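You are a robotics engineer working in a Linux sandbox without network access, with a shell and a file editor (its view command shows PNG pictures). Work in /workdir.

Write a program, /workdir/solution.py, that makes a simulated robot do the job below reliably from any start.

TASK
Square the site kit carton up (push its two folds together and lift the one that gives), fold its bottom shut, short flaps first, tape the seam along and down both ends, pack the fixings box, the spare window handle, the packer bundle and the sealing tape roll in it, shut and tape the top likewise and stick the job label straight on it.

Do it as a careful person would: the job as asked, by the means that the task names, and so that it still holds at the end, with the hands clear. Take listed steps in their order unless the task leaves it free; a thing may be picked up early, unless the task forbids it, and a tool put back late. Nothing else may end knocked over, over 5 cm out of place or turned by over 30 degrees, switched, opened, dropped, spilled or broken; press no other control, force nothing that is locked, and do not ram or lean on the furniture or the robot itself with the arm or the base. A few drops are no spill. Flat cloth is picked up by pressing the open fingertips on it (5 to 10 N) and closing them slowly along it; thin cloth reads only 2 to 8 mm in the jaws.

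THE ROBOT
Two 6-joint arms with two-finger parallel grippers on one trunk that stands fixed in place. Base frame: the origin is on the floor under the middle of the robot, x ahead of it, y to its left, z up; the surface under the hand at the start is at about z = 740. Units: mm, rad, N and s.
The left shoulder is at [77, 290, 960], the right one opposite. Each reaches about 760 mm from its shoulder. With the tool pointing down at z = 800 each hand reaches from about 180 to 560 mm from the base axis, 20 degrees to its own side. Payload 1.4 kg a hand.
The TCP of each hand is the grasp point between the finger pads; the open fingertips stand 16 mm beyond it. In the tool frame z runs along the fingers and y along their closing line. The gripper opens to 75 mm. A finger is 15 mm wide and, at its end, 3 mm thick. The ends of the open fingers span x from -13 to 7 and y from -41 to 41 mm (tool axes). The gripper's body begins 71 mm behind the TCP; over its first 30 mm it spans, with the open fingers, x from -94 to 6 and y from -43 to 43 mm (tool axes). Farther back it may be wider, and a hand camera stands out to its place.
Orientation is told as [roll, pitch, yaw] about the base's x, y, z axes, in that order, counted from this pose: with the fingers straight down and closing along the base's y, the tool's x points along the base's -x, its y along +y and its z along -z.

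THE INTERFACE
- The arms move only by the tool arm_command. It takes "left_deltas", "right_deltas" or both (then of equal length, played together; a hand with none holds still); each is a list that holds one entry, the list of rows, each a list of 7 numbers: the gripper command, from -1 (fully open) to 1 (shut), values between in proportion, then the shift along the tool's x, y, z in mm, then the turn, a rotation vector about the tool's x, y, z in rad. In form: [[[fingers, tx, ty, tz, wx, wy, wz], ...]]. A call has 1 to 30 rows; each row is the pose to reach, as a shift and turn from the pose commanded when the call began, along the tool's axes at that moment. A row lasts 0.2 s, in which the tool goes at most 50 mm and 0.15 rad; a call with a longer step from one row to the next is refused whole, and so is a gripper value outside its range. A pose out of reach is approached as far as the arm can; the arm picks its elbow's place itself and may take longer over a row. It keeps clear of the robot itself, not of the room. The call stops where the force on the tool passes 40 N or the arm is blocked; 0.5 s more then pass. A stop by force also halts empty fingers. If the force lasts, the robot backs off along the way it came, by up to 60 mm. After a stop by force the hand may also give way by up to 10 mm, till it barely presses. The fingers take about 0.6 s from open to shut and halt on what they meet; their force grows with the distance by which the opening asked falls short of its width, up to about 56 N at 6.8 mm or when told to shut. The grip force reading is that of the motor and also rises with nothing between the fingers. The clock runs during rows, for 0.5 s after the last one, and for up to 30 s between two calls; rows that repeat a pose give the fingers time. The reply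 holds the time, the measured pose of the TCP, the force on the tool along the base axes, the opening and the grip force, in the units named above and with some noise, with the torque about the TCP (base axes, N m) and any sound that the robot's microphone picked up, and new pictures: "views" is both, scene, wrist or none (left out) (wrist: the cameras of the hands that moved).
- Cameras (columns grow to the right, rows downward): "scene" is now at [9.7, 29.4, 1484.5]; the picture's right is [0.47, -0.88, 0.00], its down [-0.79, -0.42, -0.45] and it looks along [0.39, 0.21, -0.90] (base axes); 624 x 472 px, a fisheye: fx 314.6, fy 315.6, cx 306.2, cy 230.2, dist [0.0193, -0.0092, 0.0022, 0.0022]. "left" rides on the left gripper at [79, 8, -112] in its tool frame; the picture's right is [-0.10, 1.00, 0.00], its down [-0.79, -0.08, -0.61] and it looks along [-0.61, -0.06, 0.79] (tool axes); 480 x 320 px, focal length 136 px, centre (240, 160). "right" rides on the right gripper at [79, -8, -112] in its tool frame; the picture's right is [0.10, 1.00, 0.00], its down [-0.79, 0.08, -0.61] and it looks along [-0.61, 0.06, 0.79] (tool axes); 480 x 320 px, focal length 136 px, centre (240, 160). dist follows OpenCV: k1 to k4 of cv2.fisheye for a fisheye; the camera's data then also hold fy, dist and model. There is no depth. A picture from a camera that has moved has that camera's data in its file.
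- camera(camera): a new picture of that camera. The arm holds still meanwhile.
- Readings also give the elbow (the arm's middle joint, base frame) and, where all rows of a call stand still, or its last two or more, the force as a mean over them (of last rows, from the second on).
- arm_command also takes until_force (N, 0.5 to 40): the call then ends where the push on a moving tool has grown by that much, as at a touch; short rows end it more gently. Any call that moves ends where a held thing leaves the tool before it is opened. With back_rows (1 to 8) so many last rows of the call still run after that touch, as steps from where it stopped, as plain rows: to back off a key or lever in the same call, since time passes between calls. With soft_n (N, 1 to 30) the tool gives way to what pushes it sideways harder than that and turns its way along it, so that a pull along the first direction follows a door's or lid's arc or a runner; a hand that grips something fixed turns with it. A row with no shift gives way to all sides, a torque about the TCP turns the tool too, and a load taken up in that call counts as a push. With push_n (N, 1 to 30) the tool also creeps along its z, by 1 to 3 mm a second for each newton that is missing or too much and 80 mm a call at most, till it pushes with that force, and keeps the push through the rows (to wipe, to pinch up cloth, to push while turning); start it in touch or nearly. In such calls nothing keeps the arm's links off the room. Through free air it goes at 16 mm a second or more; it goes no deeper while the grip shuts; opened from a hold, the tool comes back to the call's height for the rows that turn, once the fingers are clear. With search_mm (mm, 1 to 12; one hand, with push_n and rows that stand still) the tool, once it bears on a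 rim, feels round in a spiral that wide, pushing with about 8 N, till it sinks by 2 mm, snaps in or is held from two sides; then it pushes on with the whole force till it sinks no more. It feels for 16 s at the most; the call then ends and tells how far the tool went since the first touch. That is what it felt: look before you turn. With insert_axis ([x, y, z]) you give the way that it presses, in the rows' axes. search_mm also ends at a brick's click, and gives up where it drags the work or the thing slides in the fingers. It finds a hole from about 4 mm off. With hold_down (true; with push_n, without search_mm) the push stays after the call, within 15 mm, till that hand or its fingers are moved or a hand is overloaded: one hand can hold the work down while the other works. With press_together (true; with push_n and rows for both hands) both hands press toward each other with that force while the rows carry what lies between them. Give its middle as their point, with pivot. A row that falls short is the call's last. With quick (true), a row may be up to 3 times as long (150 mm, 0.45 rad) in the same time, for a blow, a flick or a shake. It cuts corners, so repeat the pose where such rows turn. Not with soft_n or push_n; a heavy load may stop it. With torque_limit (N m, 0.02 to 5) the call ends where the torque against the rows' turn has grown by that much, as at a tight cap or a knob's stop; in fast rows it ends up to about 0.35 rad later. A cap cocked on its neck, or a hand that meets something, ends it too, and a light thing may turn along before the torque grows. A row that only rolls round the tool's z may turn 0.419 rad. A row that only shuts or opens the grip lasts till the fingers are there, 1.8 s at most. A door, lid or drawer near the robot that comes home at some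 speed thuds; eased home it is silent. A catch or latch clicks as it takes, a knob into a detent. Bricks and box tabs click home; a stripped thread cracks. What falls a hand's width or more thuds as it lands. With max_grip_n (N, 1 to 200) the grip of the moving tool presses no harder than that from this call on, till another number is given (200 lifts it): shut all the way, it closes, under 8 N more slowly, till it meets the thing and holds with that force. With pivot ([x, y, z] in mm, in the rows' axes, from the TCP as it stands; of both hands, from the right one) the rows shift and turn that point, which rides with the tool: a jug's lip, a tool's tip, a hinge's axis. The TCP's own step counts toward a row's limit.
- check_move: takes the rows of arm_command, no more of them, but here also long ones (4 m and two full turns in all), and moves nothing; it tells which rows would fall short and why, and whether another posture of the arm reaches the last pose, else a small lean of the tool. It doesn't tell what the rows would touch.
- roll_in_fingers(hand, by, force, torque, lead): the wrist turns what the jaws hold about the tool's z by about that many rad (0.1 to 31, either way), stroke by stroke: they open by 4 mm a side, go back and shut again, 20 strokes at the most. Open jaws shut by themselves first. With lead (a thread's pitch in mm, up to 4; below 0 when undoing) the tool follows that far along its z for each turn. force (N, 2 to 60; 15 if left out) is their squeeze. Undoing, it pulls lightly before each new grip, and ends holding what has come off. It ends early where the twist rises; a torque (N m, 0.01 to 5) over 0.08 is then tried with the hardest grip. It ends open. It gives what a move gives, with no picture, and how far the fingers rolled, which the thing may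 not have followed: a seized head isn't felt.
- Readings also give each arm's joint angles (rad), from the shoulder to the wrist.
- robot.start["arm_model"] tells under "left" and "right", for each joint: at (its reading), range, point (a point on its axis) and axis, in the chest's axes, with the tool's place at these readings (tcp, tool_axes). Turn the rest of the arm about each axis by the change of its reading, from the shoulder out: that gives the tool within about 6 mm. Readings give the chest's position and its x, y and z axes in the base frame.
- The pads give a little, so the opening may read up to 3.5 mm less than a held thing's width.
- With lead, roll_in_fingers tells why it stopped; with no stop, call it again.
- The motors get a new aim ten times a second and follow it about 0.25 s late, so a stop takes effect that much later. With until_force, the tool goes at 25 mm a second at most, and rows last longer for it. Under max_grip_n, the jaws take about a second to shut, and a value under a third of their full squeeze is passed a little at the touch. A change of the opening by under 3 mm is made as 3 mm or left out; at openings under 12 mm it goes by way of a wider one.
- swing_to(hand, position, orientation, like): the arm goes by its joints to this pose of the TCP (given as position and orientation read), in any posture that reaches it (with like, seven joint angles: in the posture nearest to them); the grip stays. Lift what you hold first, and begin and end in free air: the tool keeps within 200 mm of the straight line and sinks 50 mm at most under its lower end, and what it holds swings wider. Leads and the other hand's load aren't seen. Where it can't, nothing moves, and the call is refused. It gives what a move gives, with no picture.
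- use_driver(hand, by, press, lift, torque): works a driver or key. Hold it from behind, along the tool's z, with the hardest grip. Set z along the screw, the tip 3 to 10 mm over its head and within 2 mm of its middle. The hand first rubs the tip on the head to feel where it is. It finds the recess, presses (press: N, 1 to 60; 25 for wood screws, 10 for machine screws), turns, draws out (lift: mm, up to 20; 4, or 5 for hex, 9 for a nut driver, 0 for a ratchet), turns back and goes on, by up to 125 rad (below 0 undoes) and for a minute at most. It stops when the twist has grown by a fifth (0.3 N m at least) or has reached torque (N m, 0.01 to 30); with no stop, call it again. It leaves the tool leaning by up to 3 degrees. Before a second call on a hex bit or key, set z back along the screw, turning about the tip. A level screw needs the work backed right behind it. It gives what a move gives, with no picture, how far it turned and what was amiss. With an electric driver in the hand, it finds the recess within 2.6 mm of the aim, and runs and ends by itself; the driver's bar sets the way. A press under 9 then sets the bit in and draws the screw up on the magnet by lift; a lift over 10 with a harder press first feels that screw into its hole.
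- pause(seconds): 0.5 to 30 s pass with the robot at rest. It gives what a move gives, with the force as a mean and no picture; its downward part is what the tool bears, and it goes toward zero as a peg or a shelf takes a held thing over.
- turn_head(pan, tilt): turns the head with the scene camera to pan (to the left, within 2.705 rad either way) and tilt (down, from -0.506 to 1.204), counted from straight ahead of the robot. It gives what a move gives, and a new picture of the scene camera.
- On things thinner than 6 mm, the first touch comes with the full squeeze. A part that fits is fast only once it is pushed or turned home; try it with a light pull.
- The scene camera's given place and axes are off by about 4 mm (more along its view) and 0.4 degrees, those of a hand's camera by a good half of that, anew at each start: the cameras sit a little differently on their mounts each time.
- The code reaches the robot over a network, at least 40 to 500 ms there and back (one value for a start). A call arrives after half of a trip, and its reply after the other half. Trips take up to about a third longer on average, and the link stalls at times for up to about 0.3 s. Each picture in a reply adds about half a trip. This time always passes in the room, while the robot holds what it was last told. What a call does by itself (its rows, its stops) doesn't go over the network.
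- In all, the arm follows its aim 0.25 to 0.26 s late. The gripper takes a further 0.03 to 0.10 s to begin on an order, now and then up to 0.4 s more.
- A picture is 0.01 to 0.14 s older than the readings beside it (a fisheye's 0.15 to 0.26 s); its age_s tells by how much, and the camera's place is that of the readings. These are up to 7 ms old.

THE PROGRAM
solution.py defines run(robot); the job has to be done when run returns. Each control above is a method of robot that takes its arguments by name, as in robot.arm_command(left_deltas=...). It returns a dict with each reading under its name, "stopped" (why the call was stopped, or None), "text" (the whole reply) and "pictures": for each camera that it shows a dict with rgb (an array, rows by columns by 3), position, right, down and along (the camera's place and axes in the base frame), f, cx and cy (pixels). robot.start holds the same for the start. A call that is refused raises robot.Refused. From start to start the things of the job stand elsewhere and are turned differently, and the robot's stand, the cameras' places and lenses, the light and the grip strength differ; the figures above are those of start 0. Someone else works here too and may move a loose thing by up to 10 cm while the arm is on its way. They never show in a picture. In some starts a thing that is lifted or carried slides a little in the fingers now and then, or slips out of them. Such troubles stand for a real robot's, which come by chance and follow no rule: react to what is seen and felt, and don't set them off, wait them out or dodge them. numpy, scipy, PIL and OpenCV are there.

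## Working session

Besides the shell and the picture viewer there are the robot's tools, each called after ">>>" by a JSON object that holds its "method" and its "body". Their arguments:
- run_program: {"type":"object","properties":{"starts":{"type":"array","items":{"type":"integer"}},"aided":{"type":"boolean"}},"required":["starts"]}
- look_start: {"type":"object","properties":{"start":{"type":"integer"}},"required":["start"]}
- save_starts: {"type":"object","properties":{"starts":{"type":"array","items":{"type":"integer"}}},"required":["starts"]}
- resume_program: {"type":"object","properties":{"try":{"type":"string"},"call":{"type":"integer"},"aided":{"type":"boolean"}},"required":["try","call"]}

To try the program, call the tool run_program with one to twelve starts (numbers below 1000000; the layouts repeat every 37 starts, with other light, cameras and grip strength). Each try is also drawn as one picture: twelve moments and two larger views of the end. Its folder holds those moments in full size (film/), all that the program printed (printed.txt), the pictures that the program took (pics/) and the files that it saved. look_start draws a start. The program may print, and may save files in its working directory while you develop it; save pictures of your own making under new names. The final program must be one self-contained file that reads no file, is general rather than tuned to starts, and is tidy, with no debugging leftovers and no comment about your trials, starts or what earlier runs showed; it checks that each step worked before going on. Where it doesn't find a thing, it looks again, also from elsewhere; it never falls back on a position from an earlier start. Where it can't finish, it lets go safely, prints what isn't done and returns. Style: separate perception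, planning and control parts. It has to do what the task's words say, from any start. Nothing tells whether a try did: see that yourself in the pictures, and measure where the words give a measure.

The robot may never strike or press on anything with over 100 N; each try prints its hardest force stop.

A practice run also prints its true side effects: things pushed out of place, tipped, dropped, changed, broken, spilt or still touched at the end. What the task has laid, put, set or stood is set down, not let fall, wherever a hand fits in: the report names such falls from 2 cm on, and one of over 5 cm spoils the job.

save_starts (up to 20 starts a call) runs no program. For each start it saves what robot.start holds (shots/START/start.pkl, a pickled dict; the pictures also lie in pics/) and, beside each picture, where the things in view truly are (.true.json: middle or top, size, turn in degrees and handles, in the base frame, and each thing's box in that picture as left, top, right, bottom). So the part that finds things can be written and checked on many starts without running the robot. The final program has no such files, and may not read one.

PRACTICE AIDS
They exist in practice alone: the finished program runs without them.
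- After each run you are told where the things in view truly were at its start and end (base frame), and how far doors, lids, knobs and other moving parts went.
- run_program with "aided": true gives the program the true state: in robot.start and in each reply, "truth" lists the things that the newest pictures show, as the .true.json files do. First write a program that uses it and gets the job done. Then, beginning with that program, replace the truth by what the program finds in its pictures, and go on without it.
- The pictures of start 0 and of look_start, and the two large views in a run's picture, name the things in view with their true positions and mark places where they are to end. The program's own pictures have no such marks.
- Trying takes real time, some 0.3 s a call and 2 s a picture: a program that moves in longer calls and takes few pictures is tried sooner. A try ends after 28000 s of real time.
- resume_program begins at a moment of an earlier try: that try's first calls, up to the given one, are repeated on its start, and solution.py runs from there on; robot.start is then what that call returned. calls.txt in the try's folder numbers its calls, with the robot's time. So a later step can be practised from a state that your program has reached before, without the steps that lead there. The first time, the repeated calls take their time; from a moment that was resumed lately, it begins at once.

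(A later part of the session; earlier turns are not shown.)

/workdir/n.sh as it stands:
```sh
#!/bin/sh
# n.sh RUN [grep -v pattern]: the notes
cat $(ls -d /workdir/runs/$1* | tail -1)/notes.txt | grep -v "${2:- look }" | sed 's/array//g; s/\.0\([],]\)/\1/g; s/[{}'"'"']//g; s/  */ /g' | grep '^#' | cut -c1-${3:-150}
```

```bash
cd /workdir; cat prog/95_exp.py; wc -l prog/*.py
```

```text
TRIES=4
def dev_steps(job): return job.steps()
_follow=Skills.follow
def follow(self,paths,step=6.0,stay=0):
    n=max(len(p) for p in paths.values())
    if SPY.step not in FILM or n<7 or n>15: return _follow(self,paths,step,stay)
    for k in range(0,n,2):
        m=_follow(self,{h:p[min(k,len(p)-1):k+2] for h,p in paths.items()},step,stay if k>=n-2 else 0)
        SPY.job.eyes.take('scene')
    return m
Skills.follow=follow
FILM=[]
_go=Taping.go
def go(self,*a,**k):
    _go(self,*a,**k)
    SPY.k=SPY.k+1 if 'k' in vars(SPY) else 1
    if SNAP and SPY.k%SNAP==0: SPY.job.eyes.take('scene')
Taping.go=go
SNAP=6

_bend=Skills.bend_flaps
def bend(self,on_flap,*a):
    f=self.follow; k=[0]
    def fo(*a,**kw):
        r=f(*a,**kw); k[0]+=1
        if BSNAP and k[0]%BSNAP==0: SPY.job.eyes.take('scene')
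        return r
    self.follow=fo
    try: return _bend(self,on_flap,*a)
    finally: del self.follow
Skills.bend_flaps=bend
BSNAP=3
    36 prog/00_head.py
   158 prog/10_geometry.py
   156 prog/20_arm.py
   159 prog/30_things.py
   428 prog/40_camera.py
   329 prog/45_moves.py
   541 prog/50_plan.py
   261 prog/60_control.py
   326 prog/65_skills.py
   473 prog/70_job.py
    64 prog/90_dev.py
    32 prog/95_exp.py
  2963 total
```

```bash
cd /workdir; cat prog/70_job.py
```

```text
# --------------------------------------------------------------------------------------
# The job
# --------------------------------------------------------------------------------------

Held = namedtuple("Held", "thing grasp")  # the thing as it lay before it was picked up


class Workshop:
    """Keeps track of the things, and handles them: it looks, plans, moves and checks."""

    def __init__(self, robot):
        self.arms = Arms(robot)
        self.eyes = Eyes(robot, self.arms)
        self.skills = Skills(self.arms)
        self.bench = None
        self.things = {}  # what lies or stands on the bench, by name
        self.held = {}  # by hand
        self.maybe = []  # what else the carton may have become
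        self.lost = []  # things that have slipped or been moved, and are yet to be found
        self.homes = {}  # where each thing was first picked up, by name
        self.packed = []

    @property
    def plan(self):
        return Planner(self.bench, self.things)

    def others(self, *names):
        return [thing for name, thing in self.things.items() if name not in names]

    def boxes(self, *names):
        return boxes_of(self.others(*names)) + bench_top()

    def seek(self, expected, picture, anywhere=False):
        """Finds a thing: as it should be, near there, folded otherwise, anywhere on the bench, and
        with the head turned. Each way that it has to go on, it asks less of the fit."""
        def tries():
            if not anywhere:
                yield 0.78, find(picture, expected, others, 0)
                yield 0.64, find(picture, expected, others, 130, kind in GRIPS)
                yield 0.6, find(picture, refolded(expected[0]), others, 130)
            for pan, enough in ((None, 0.6), (0.3, 0.5), (-0.6, 0.5)):
                yield enough, find(self.eyes.head(pan) if pan else picture, middle, others, 660, True)

        kind, best = expected[0].kind, Choice(0.0, None)
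        others = self.others(kind.name)
        middle = [thing.moved(thing.spot._replace(x=self.bench.spot.x - 80, y=self.bench.spot.y))
                  for thing in expected]
        for enough, found in tries():
            best = max(best, found, key=lambda choice: choice.merit)
            if best.merit >= enough - 0.1 * (kind in GRIPS):
                break
        return best.option_or(f"the {kind.name} is not seen")

    def survey(self):
        for hand in SIDE:
            self.arms.swing(hand, resting(hand))
        self.bench = self.eyes.find_bench()
        picture = self.eyes.head()
        back = Thing(LEAFLET, self.bench.spot._replace(x=self.bench.spot.x + BENCH_DEPTH / 3))
        self.things[LEAFLET.name] = search(picture, back, [], 250, LEAFLET.yaws)[0]
        for kind in (LYING, GUN, FEEDER, *CONTENTS):
            unplaced = Thing(kind, self.bench.spot, (2.0,) if kind is LYING else ())
            self.things[kind.name] = self.seek([unplaced], picture, anywhere=True)
        if slots_favour(picture, self.things["carton"]) < 0:
            self.things["carton"] = turned_round(self.things["carton"])

    def calibrate(self):
        for hand in SIDE:
            sightings = []
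            for pose in viewpoints(hand):
                self.arms.travel(hand, pose, self.boxes())
                sightings.append(self.eyes.sighting(hand))
            self.arms.rest(self.boxes())
            calibration, fit = fit_hand(hand, sightings, [self.bench, *self.others()])
            note('cal',hand,fit.support,fit.points,fit.values[:6]*1000,fit.values[6:9])
            expect(fit.support > 0.4, f"the {hand} hand's pictures do not agree with the head's")
            self.arms.calibration[hand] = calibration

    def look(self, name="carton"):
        """Finds one thing for sure and the others as far as they show, with the arms out of sight."""
        self.arms.rest(self.boxes())
        picture = self.eyes.head()
        self.things["carton"] = self.seek([self.things["carton"], *self.maybe], picture)
        self.maybe = []
        while self.lost:
            self.find_again(self.lost[-1], picture)
            self.lost.pop()
        for thing in self.others("carton", LEAFLET.name):
            others = self.others(thing.kind.name)
            found, fit = refine([picture], thing, others)
            if thing.kind.name == name:
                found = self.seek([thing], picture)
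            elif fit.points < 30 or fit.support < 0.6:
                found = fit.points >= 30 and find(picture, [thing], others, 130, True).option
            self.things[thing.kind.name] = found or thing
        note('look',[(n[:4],np.array(t.spot).round().tolist()) for n,t in self.things.items()])
        return self.things[name]

    def find_again(self, thing, picture):
        """A thing that was lost over the open carton and doesn't lie beside it is in it."""
        carton = self.things["carton"]
        if carton.kind is UPRIGHT and thing.kind in CONTENTS and gap_on_bench(*(
                each.boxes()[0] for each in (carton, thing))) < 0:
            beside = find(picture, [thing], self.others(thing.kind.name), 220, True)
            if beside.merit < 0.65:
                self.packed.append(thing.kind)
                return
        self.things[thing.kind.name] = self.seek([thing], picture)

    def confirm(self, thing, hand=None):
        """Checks that a thing has not been moved while the hands came. With a hand's camera,
        it gives the thing as that hand has to meet it."""
        others = self.others(thing.kind.name)
        if hand:
            found, fit = refine([self.eyes.wrist(hand)], thing, others)
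            note('confirm',thing.kind.name,hand,np.array(found.spot)-thing.spot,fit.support,fit.points)
            if fits(fit) and apart(found.spot, thing.spot) < 18:
                return found
        if has_moved(self.eyes.head(), thing, others) or hand and fit.support < 0.3 and fit.points > 30:
            if thing.kind.name != "carton":
                self.lost.append(thing)
            raise Trouble(f"the {thing.kind.name} has been moved")
        return thing

    def track(self, carton, leeway=0.0):
        """Where the carton is that the hands hold shut, if it is seen to have slid by over a leeway."""
        picture, shut = self.eyes.head(), [carton._replace(angles=SHUT)]
        found = first_good((find(picture, shut, self.others("carton"), radius) for radius in (0, 50)), 0.7)
        if found.merit > 0.7 and not near(found.option.spot, carton.spot, leeway, leeway / 3):
            note('slid',np.array(found.option.spot)-carton.spot)
            self.things["carton"] = carton = carton.moved(found.option.spot)
        return carton

    def approach(self, aims, opening=0.0):
        self.arms.fingers(**dict.fromkeys(aims, opening))
        for hand, aim in aims.items():
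            self.arms.travel(hand, aim.pose, self.boxes())

    def take(self, hand, thing, grasp):
        self.approach({hand: Aim(above(compose(thing.frame, grasp), HOVER))}, jaws_for(thing.kind, grasp))
        thing = self.confirm(thing, hand)
        self.skills.grip(hand, thing, grasp)
        self.homes.setdefault(thing.kind.name, thing.spot)
        return thing

    def pick(self, hand, thing, grasp):
        self.held[hand] = Held(self.take(hand, thing, grasp), grasp)
        del self.things[thing.kind.name]
        self.skills.lift(hand, HOVER)
        expect(self.skills.holds(hand), f"the {thing.kind.name} has slipped")

    def put(self, hand, target):
        thing, grasp = self.held[hand]
        pose = compose(target, grasp)
        self.arms.travel(hand, above(pose, 45), self.boxes())
        self.skills.set_down(hand, pose, 45)
        self.things[thing.kind.name] = thing.moved(spot_of(target))
        del self.held[hand]

    def move_thing(self, way):
        """Carries out a drag or a transfer. The gun would swing in a leaning grip, so then it is slid."""
        name = way.thing.kind.name
        if isinstance(way, Drag):
            self.approach({press.hand: pressing_on(press, way.thing.spot, 40) for press in way.presses})
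            self.confirm(way.thing)
            self.things[name] = way.thing.moved(way.spot)
            self.skills.drag(way)
        elif way.thing.kind is GUN and lean_of(way.grasp) > 0.1:
            gun = self.take(way.hand, way.thing, way.grasp)
            self.things[name] = gun.moved(spot_of(way.target))
            self.skills.slide(way.hand, gun, way.grasp, spot_of(way.target))
        else:
            self.pick(way.hand, way.thing, way.grasp)
            self.put(way.hand, way.target)

    def shift(self, choice):
        hold, landed = choice.option_or("no hold is found for the carton")
        note('shift',choice.merit,np.array(landed.spot),hold[-2:])
        carton = self.things["carton"]
        if isinstance(hold, FlapHold):
            self.approach({"left": by_the_flap(hold, 0, 55)}, 44.0)
        else:
            self.approach({hand: beside(hand, hold) for hand in SIDE})
        self.confirm(carton)
        self.things["carton"], self.maybe = landed, [carton]
        if isinstance(hold, FlapHold):
            self.skills.move_by_the_flap(hold)
        else:
            self.skills.shift(hold)

    def bring(self, spot_for):
        """Carries the standing carton until it is where a planner's method wants it."""
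        for _ in range(5):
            carton = self.look()
            spot = spot_for(self.plan, carton)
            if spot == carton.spot:
                return carton
            self.shift(self.plan.carry(carton, spot))
        raise Trouble("the carton does not get to its place")

    def withdraw(self):
        """Stops pushing, puts back what the hands hold, and takes them clear."""
        self.arms.relax()
        for hand in list(self.held):
            if not self.skills.holds(hand):
                thing, grasp = self.held.pop(hand)
                self.arms.load[hand] = NOTHING
                self.lost.append(thing.moved(spot_of(compose(self.arms.pose(hand), seen_from(grasp, BASE)))))
        for hand in SIDE:
            if hand not in self.held and 1 < self.arms.opening(hand) and self.arms.asked[hand] == 0:
                self.arms.fingers(**{hand: min(self.arms.opening(hand) + 20, WIDE_OPEN)})
                self.arms.load[hand] = NOTHING
            if gap_to_boxes(self.arms.balls(hand), boxes_of(self.others())) < 12:
                self.arms.back_off(hand)
        for hand in sorted(SIDE, key=self.held.__contains__):
            if hand in self.held:
                self.put(hand, self.held[hand].thing.frame)
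            self.arms.rest(self.boxes(), [hand])


class Job(Workshop):
    """The steps of the job. Each starts from what it sees, so that it can be tried again."""

    def __init__(self, robot):
        super().__init__(robot)
        self.pinch = None  # how the label is held

    def prepare(self):
        self.survey()
        self.calibrate()

    def make_room(self):
        for _ in range(10):
            self.look()
            way = self.plan.clearing()
            if way is None:
                return
            self.move_thing(way)

    def square(self):
        for _ in range(7):
            lying = self.look()
            spot = self.plan.squaring_spot(lying) if lying.kind is LYING else lying.spot
            if spot != lying.spot:
                self.move_thing(self.plan.drag(lying, spot).option_or("the carton can't be dragged"))
            elif is_square(lying):
                return
            else:
                self.approach({hand: before_fold(hand, lying) for hand in SIDE})
                self.confirm(lying)
                self.things["carton"], self.maybe = lying._replace(angles=(90.0,)), [lying]
                self.skills.open_up(lying)
        raise Trouble("the carton does not stay square")

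    def turn(self, to, ways):
        """Tips the carton over, by the planner's method for the way it stands, until it is of a kind."""
        for _ in range(3 * len(ways) + 1):
            carton = self.look()
            if carton.kind is to:
                return
            self.shift(ways[carton.kind](self.plan, carton))
        raise Trouble("the carton does not turn over")

    def turn_bottom_up(self):
        self.square()
        self.turn(UPSIDE_DOWN, {LYING: Planner.stand_up})

    def turn_upright(self):
        self.turn(UPRIGHT, {UPSIDE_DOWN: Planner.tip_on_end, ON_END: Planner.tip_upright})

    def fold_short_flaps(self):
        carton = self.bring(Planner.folding_spot)
        self.approach({hand: on_short_flap(hand, carton, min(carton.angles[:2]), gap=22) for hand in SIDE})
        carton = self.confirm(carton)
        self.things["carton"] = carton._replace(angles=(85.0, 85.0, *carton.angles[2:]))
        self.maybe = [carton]
        angles = np.linspace(min(carton.angles[:2]), OVERBEND[carton.kind], 13)
        expect(self.skills.bend_flaps(on_short_flap, carton, angles, 30), "the short flaps do not go down")

    def crease(self, carton, side):
        def start():
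            return carton.angles[2 if side > 0 else 3]

        crease = self.plan.crease(carton, side).option_or("a long flap is out of reach")
        self.approach({crease.hand: creasing(crease, carton, start(), 55)}, 44.0)
        carton = self.confirm(carton)
        rests = (CREASE_REST, carton.angles[3]) if side > 0 else (carton.angles[2], CREASE_REST)
        self.things["carton"] = carton._replace(angles=(*carton.angles[:2], *rests))
        self.skills.crease(crease, carton, start())

    def fold_long_flaps(self):
        if min(self.look().angles[:2]) < 70:
            self.fold_short_flaps()
        carton = self.bring(Planner.taping_spot)
        for side in uncreased(carton):
            self.crease(carton, side)
            carton = self.look()
        start = min(carton.angles[2:])
        self.approach({hand: on_long_flap(hand, carton, start, gap=25) for hand in SIDE})
        carton = self.confirm(carton)
        if not self.skills.bend_flaps(on_long_flap, carton, np.linspace(start, 90, 7), 10):
            self.things["carton"] = carton._replace(angles=(60.0, 60.0, *carton.angles[2:]))
            raise Trouble("the long flaps do not go down")
        self.things["carton"] = carton._replace(angles=(88.0, 88.0, LONG_FLAP_REST, LONG_FLAP_REST))

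    def lay_gun_to_hand(self):
        for _ in range(3):
            gun = self.look(GUN.name)
            if self.plan.to_hand(gun) > 0.5:
                return gun
            self.move_thing(self.plan.gun_to_hand().option_or("the tape gun is out of reach"))
        raise Trouble("the tape gun can't be laid to hand")

    def taped(self):
        carton = self.look()
        seam, end = tape_share(self.eyes.head(), carton)
        note('taped',seam,end,np.array(carton.angles))
        return min(carton.angles) > 75 and seam > 0.8 and end > 0.5

    def tape(self):
        if not self.taped():
            self.run_the_gun_over()
            self.withdraw()
            expect(self.taped(), "the tape does not lie along the seam and down the end")

    def run_the_gun_over(self):
        self.lay_gun_to_hand()
        carton = self.bring(Planner.taping_spot)
        self.pick("right", self.things[GUN.name], TAPING_GRASP)
        self.approach({"left": astride_seam(carton, 70)}, WIDE_OPEN)
        carton = self.confirm(carton)
        expect(self.skills.hold_shut(carton, astride_seam) < 20, "the flaps do not stay down")
        carton = self.track(carton)
        taping = Taping(self.arms, carton)
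        self.arms.travel("right", taping.aim(80, -140, 20, 85).pose, self.boxes())
        taping.find_carton()
        taping.up_the_far_end()
        taping.over_the_far_edge()
        self.skills.follow({"left": [astride_seam(carton, 0), astride_seam(carton, 35)]})
        self.arms.fingers(left=0.0)
        self.skills.follow({"left": [beside_seam(carton, 45)]}, 12)
        self.skills.hold_shut(carton, beside_seam)
        taping.carton = carton = self.track(carton, 8)
        taping.along_the_seam()
        taping.down_the_near_end()
        self.things["carton"], self.maybe = carton._replace(angles=SHUT), [carton]
        expect(taping.cut(), "the tape is not cut")
        self.skills.follow({"left": [beside_seam(carton), beside_seam(carton, 50)]})
        self.arms.rest(self.boxes(), ["left"])

    def pack(self, kind):
        for _ in range(4):
            carton = self.look() if self.packed else self.bring(Planner.packing_spot)
            if kind in self.packed:
                return
            self.look(kind.name)
            way = self.plan.packing(kind)
            if way.target.p[2] == TABLE:
                self.move_thing(way)
                continue
            self.pick(way.hand, way.thing, way.grasp)
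            height = OVER_FLAPS - way.target.p[2]
            self.arms.travel(way.hand, above(compose(way.target, way.grasp), height), self.boxes())
            frame, berth = self.confirm(carton).frame, seen_from(carton.frame, way.target)
            self.skills.set_down(way.hand, compose(compose(frame, berth), way.grasp), height,
                                 BERTHS[kind].aside * frame.R[:, 1])
            del self.held[way.hand]
            self.packed.append(kind)
            return
        raise Trouble(f"the {kind.name} can't be brought into reach")

    def put_gun_back(self):
        for _ in range(3):
            gun = self.look(GUN.name)
            if near(gun.spot, self.homes[GUN.name], 32, 18):
                return
            self.move_thing(self.plan.gun_home(self.homes[GUN.name]).option_or("the tape gun's place is out of reach"))
        raise Trouble("the tape gun is not back in its place")

    def take_label(self):
        carton = self.bring(Planner.labelling_spot)
        pinch = self.plan.labelling(carton).option_or("the label is out of reach")
        feeder = self.look(FEEDER.name)
        self.approach({pinch.hand: pinching(pinch, label_frame(feeder), *LABEL_PEEL[0], back=50)}, 32.0)
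        frame = label_frame(self.confirm(feeder, pinch.hand))
        self.skills.peel_label(pinch, frame)
        self.approach({pinch.hand: pinching(pinch, compose(rim(carton), pinch.place), *LABEL_LAY[0])})
        left_behind = find_label(self.eyes.head(), frame)[1]
        note('feeder',left_behind.support,left_behind.points)
        expect(left_behind.points < 20 or left_behind.support < 0.6, "the label has stayed on its feeder")
        self.pinch = pinch

    def lay_label(self):
        """The other hand presses the label's far part on before the fingers let its end go."""
        pinch, carton = self.pinch, self.things["carton"]
        if self.arms.asked[pinch.hand] > 0:
            return
        if self.arms.at_rest(pinch.hand):
            carton = self.look()
            self.approach({pinch.hand: pinching(pinch, compose(rim(carton), pinch.place), *LABEL_LAY[0])})
        target, other = compose(rim(self.confirm(carton)), pinch.place), OTHER[pinch.hand]
        for way in LABEL_LAY:
            self.arms.settle(pinch.hand, pinching(pinch, target, *way), 2, step=4)
        self.approach({other: on_label(other, carton, target, 35, 50)})
        self.skills.press_label(other, carton, target, 35)
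        self.skills.let_label_go(pinch, target)
        self.skills.follow({other: [on_label(other, carton, target, 35, 50)]})

    def label_on(self, carton):
        target = compose(rim(carton), self.pinch.place)
        label, fit = find_label(self.eyes.head(), target)
        note('label',np.array(label.spot)-spot_of(target),fit.support,fit.points)
        expect(fits(fit), "the label is not seen on the carton")
        return pose_of(label.spot, target.p[2])

    def press_label_on(self):
        carton, hand = self.look(), OTHER[self.pinch.hand]
        label = self.label_on(carton)
        self.approach({hand: on_label(hand, carton, label, 48, 50)})
        for x in range(48, -49, -16):
            self.skills.press_label(hand, carton, label, x)
            self.skills.follow({hand: [on_label(hand, carton, label, x, 22)]})
        carton = self.look()
        skew = wrap(spot_of(self.label_on(carton)).yaw - carton.spot.yaw, 180)
        if abs(skew) > 6:
            print(f"The label has stuck {abs(skew):.0f} degrees askew.")

    def steps(self):
        shutting = (("fold the {} short flaps", self.fold_short_flaps),
                    ("fold the {} long flaps", self.fold_long_flaps), ("tape the {}", self.tape))
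        return [("find the things", self.prepare),
                ("make room", self.make_room),
                ("square the carton up", self.square),
                ("turn its bottom up", self.turn_bottom_up),
                *((what.format("bottom"), step) for what, step in shutting),
                ("turn it upright", self.turn_upright),
                *(("pack the " + kind.name, functools.partial(self.pack, kind)) for kind in CONTENTS),
                *((what.format("top"), step) for what, step in shutting),
                ("put the tape gun back", self.put_gun_back),
                ("take the label", self.take_label),
                ("lay it on the carton", self.lay_label),
                ("press it on", self.press_label_on)]

    def attempt(self, step, tries=5):
        """Runs a step, and after a trouble takes the hands clear and runs it again."""
        for n in range(tries):
            try:
                if n:
                    self.withdraw()
                return step()
            except (Trouble, self.arms.robot.Refused) as trouble:
                say('TROUBLE',trouble)
                complaint = str(trouble)
        raise Trouble(complaint)

    def leave(self):
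        """Leaves an unfinished job as tidy as it can be left."""
        for step in (self.withdraw, self.put_gun_back) if GUN.name in self.homes else (self.withdraw,):
            with contextlib.suppress(Trouble):
                self.attempt(step, 2)


def run(robot):
    job = Job(robot)
    steps = job.steps()
    for n, (_, step) in enumerate(steps):
        try:
            job.attempt(step)
        except Trouble as trouble:
            job.leave()
            print(f"Stopped because {trouble}. Not done:", "; ".join(name for name, _ in steps[n:]))
            return
    print("The carton is packed, taped and labelled.")
```

```bash
cd /workdir; sed -i 's/^    _go(self,\*a,\*\*k)$/    r=_go(self,*a,**k)/; s/^    if SNAP and SPY.k%SNAP==0: SPY.job.eyes.take(.scene.)$/&\n    return r/' prog/95_exp.py; cp prog/95_exp.py tmp/95_base.py; sed -n 12,22p prog/95_exp.py; cat prog/90_dev.py; ./n.sh 080_start230 | tail -60
```

```text
FILM=[]
_go=Taping.go
def go(self,*a,**k):
    r=_go(self,*a,**k)
    SPY.k=SPY.k+1 if 'k' in vars(SPY) else 1
    if SNAP and SPY.k%SNAP==0: SPY.job.eyes.take('scene')
    return r
Taping.go=go
SNAP=6

_bend=Skills.bend_flaps
import pickle, traceback, time
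np.set_printoptions(precision=1, suppress=True, linewidth=170)
ALLKINDS={k:v for k,v in list(globals().items()) if isinstance(v,Kind)}
def plain(x):
    if isinstance(x,Kind): return ('#kind',[k for k,v in ALLKINDS.items() if v is x][0])
    if isinstance(x,tuple) and hasattr(x,'_fields'): return ('#nt',type(x).__name__,[plain(v) for v in x])
    if isinstance(x,Camera): return ('#cam',plain(x.pose),x.focal,x.centre,x.distortion)
    if isinstance(x,dict): return {k:plain(v) for k,v in x.items() if k not in ('pictures','robot','arms','eyes','skills','arm_model','text')}
    if isinstance(x,(list,tuple)): return type(x)(plain(v) for v in x)
    return x
def fancy(x):
    if isinstance(x,tuple) and len(x) and isinstance(x[0],str) and x[0][:1]=='#':
        if x[0]=='#kind': return ALLKINDS[x[1]]
        if x[0]=='#cam': return Camera(fancy(x[1]),*x[2:])
        return globals()[x[1]](*[fancy(v) for v in x[2]])
    if isinstance(x,dict): return {k:fancy(v) for k,v in x.items()}
    if isinstance(x,(list,tuple)): return type(x)(fancy(v) for v in x)
    return x
class Spy:
    def __init__(s,robot): s.r=robot; s.start=robot.start; s.Refused=robot.Refused; s.n=0; s.T={}; s.calls=[]; s.pics=[]; s.notes=[]; s.job=None; s.raw=None
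    def __getattr__(s,name):
        def call(**k):
            r=getattr(s.r,name)(**k); s.n+=1; s.raw=r
            for t in r.get('truth') or []: s.T[t['name'].replace('site kit carton ','')]=t
            if 'left_position' in r:
                import sys; f=sys._getframe(1); st=[]
                while f: st.append('%s:%d'%(f.f_code.co_name,f.f_lineno)); f=f.f_back
                s.calls.append(dict(told=s.job and plain(dict(s.job.arms.told)),n=s.n,name=name,stack=st[:8],reply=plain({a:b for a,b in r.items() if a!='truth'})))
            return r
        return call
SPY=None
def note(*a):
    SPY.notes.append('#%d '%SPY.n+' '.join('%.2f'%x if isinstance(x,float) else str(x) for x in a))
def say(*a): note(*a); print(SPY.notes[-1])
_take=Eyes.take
def take(self,name):
    p,g=_take(self,name); j=SPY.job
    flush()
    SPY.pics.append(dict(n=SPY.n,cam=name,png=cv2.imencode('.png',np.asarray(SPY.raw['pictures'][name]['rgb'],np.uint8),[cv2.IMWRITE_PNG_COMPRESSION,1])[1],picture=p,given=plain(g),things=plain(j.things),bench=plain(j.bench),truth=SPY.raw.get('truth'),step=SPY.step,q={h:self.arms.joints(h) for h in SIDE},read=plain({h:self.arms.read(h) for h in SIDE}),cal=plain(self.arms.calibration)))
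    return p,g
Eyes.take=take
def state(job): return plain(dict(job=vars(job),A=vars(job.arms),E=vars(job.eyes),n=SPY.n,T=SPY.T))
def flush():
    while SPY.pics:
        e=SPY.pics.pop()
        with open('pics.bin','ab') as f: pickle.dump(dict(e,picture=None,camera=plain(e['picture'].camera),balls=e['picture'].arms,tint=e['picture'].tint),f)
def dump():
    flush(); pickle.dump(dict(calls=SPY.calls,notes=SPY.notes),open('log.pkl','wb')); open('notes.txt','w').write('\n'.join(SPY.notes)+'\n')
def run(robot):
    global SPY
    SPY=Spy(robot); job=SPY.job=Job(SPY); at=None; SPY.step=''
    if RESUME:
        d=fancy(pickle.loads(RESUME)); vars(job).update(d['job']); vars(job.arms).update(d['A']); vars(job.eyes).update(d['E']); SPY.n=d['n']; SPY.T=d['T']; at=d['at']; job.eyes.bench=job.bench
    try:
        for k,(name,step) in enumerate(dev_steps(job)):
            if at is not None and k<=at: continue
            SPY.step=name; t0=time.process_time(); job.attempt(step,TRIES); note('== %d %s'%(k,name),'cpu',time.process_time()-t0,'clock',job.arms.reply['clock'])
            try: pickle.dump(dict(state(job),at=k),open('ck_%d.pkl'%k,'wb'))
            except Exception as e: say('no checkpoint',repr(e))
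            if STOP is not None and k>=STOP: break
        say('ended after',k,name)
    except Exception as e:
        say('FAILED in',k,name,repr(e)); note(traceback.format_exc()); print(traceback.format_exc().splitlines()[-3])
    finally: dump()
#362 grip tape gun 21.70 [-1.1 0.2 3.8]
#363 follow right: [4, -10, 6]
#371 find carton 0 [ 350.1 -167.9 -18.2] [88. 88. 51.2 50.1] 1.00 0.99 193 0
#371 find tape gun 0 [ 394.4 -707.8 27.7] [] 1.00 0.68 97 0
#373 confirm tape gun right [-5.2 -2.3 -0.2] 0.52 87
#380 grip tape gun 21.70 [-0.7 -0.2 5. ]
#381 follow right: [2, -9, 7]
#389 find carton 0 [ 350.1 -167.9 -18.1] [88. 88. 51.1 50.1] 1.00 0.99 193 0
#389 find tape gun 0 [ 393.1 -710.6 25.5] [] 1.00 0.67 96 0
#389 find tape gun 130 [ 394.6 -711. 25.1] [] 0.6995417 0.66 97 0
#391 confirm tape gun right [-5.3 -2.1 -0.3] 0.51 85
#398 grip tape gun 21.70 [-0.7 0.6 4.1]
#399 follow right: [3, -10, 6]
#405 TROUBLE the tape gun cant be laid to hand
#408 find carton 0 [ 349.9 -167.8 -18.1] [88. 88. 51. 50.] 1.00 0.99 193 0
#409 taped 0.14 0.00 [88. 88. 51. 50.]
#410 find carton 0 [ 349.9 -167.8 -18.1] [88. 88. 50.9 50. ] 1.00 0.99 193 0
#410 find tape gun 0 [ 392.8 -712.7 25.6] [] 1.00 0.67 96 0
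#410 find tape gun 130 [ 392.9 -712.2 26. ] [] 0.7105278 0.65 96 0
#412 confirm tape gun right [-6.7 -0.6 0.9] 0.61 88
#419 grip tape gun 21.70 [-0.4 -1.8 4.2]
#420 follow right: [-0, -12, 5]
#428 find carton 0 [ 349.9 -167.8 -18.2] [88. 88. 50.8 49.9] 1.00 0.98 194 0
#428 find tape gun 0 [ 395.9 -709.4 25.8] [] 1.00 0.66 98 0
#428 find tape gun 130 [ 396.9 -710. 25.3] [] 0.71239305 0.65 99 0
#430 confirm tape gun right [-5.2 -2.2 -0.6] 0.54 85
#437 grip tape gun 21.70 [-0.9 0.8 5.1]
#438 follow right: [4, -9, 8]
#446 find carton 0 [ 349.9 -167.8 -18.1] [88. 88. 50.8 49.9] 1.00 0.98 194 0
#446 find tape gun 0 [ 395.4 -709.2 25.1] [] 1.00 0.65 100 0
#446 find tape gun 130 [ 396.3 -709.8 24.6] [] 0.718878 0.66 99 0
#448 confirm tape gun right [-6.2 -1.5 0.1] 0.51 86
#456 grip tape gun 21.70 [-0.5 0.8 4.8]
#457 follow right: [4, -9, 7]
#463 TROUBLE the tape gun cant be laid to hand
#466 find carton 0 [ 349.9 -167.8 -18.1] [88. 88. 50.7 49.9] 1.00 0.98 194 0
#467 taped 0.14 0.00 [88. 88. 50.7 49.9]
#468 find carton 0 [ 349.9 -167.8 -18.1] [88. 88. 50.7 49.9] 1.00 0.98 194 0
#468 find tape gun 0 [ 395.9 -708.9 24.6] [] 1.00 0.67 99 0
#468 find tape gun 130 [ 396.2 -709.2 24.2] [] 0.70798844 0.67 99 0
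#470 confirm tape gun right [-7.1 -0. 1.7] 0.60 89
#478 grip tape gun 21.70 [ 0.6 -2.2 4.7]
#479 follow right: [4, -9, 7]
#487 find carton 0 [ 349.9 -167.8 -18.2] [88. 88. 50.7 49.9] 1.00 0.98 194 0
#487 find tape gun 0 [ 395.9 -711.1 26.3] [] 1.00 0.66 98 0
#487 find tape gun 130 [ 396. -711.4 26.6] [] 0.7053848 0.66 98 0
#489 confirm tape gun right [-5.5 -2.7 -0.5] 0.54 87
#496 grip tape gun 21.70 [-0.8 0.1 2.9]
#497 follow right: [3, -11, 5]
#505 find carton 0 [ 349.9 -167.8 -18.2] [88. 88. 50.6 49.9] 1.00 0.98 194 0
#505 find tape gun 0 [ 393.5 -710.6 25.9] [] 1.00 0.66 96 0
#505 find tape gun 130 [ 394.2 -710.7 26.1] [] 0.7112355 0.66 97 0
#507 confirm tape gun right [-5.9 -2.1 -0.5] 0.49 88
#508 confirm tape gun [-0.6 -0.7 -0.6] [] 0.51 61
#508 scores 0.6154919 0.62766254
#515 grip tape gun 21.70 [-0.3 -0.4 6.3]
#516 follow right: [7, -10, 9]
#522 TROUBLE the tape gun cant be laid to hand
#522 FAILED in 6 tape the bottom Trouble("the tape gun cant be laid to hand")
#522 Traceback (most recent call last):
```

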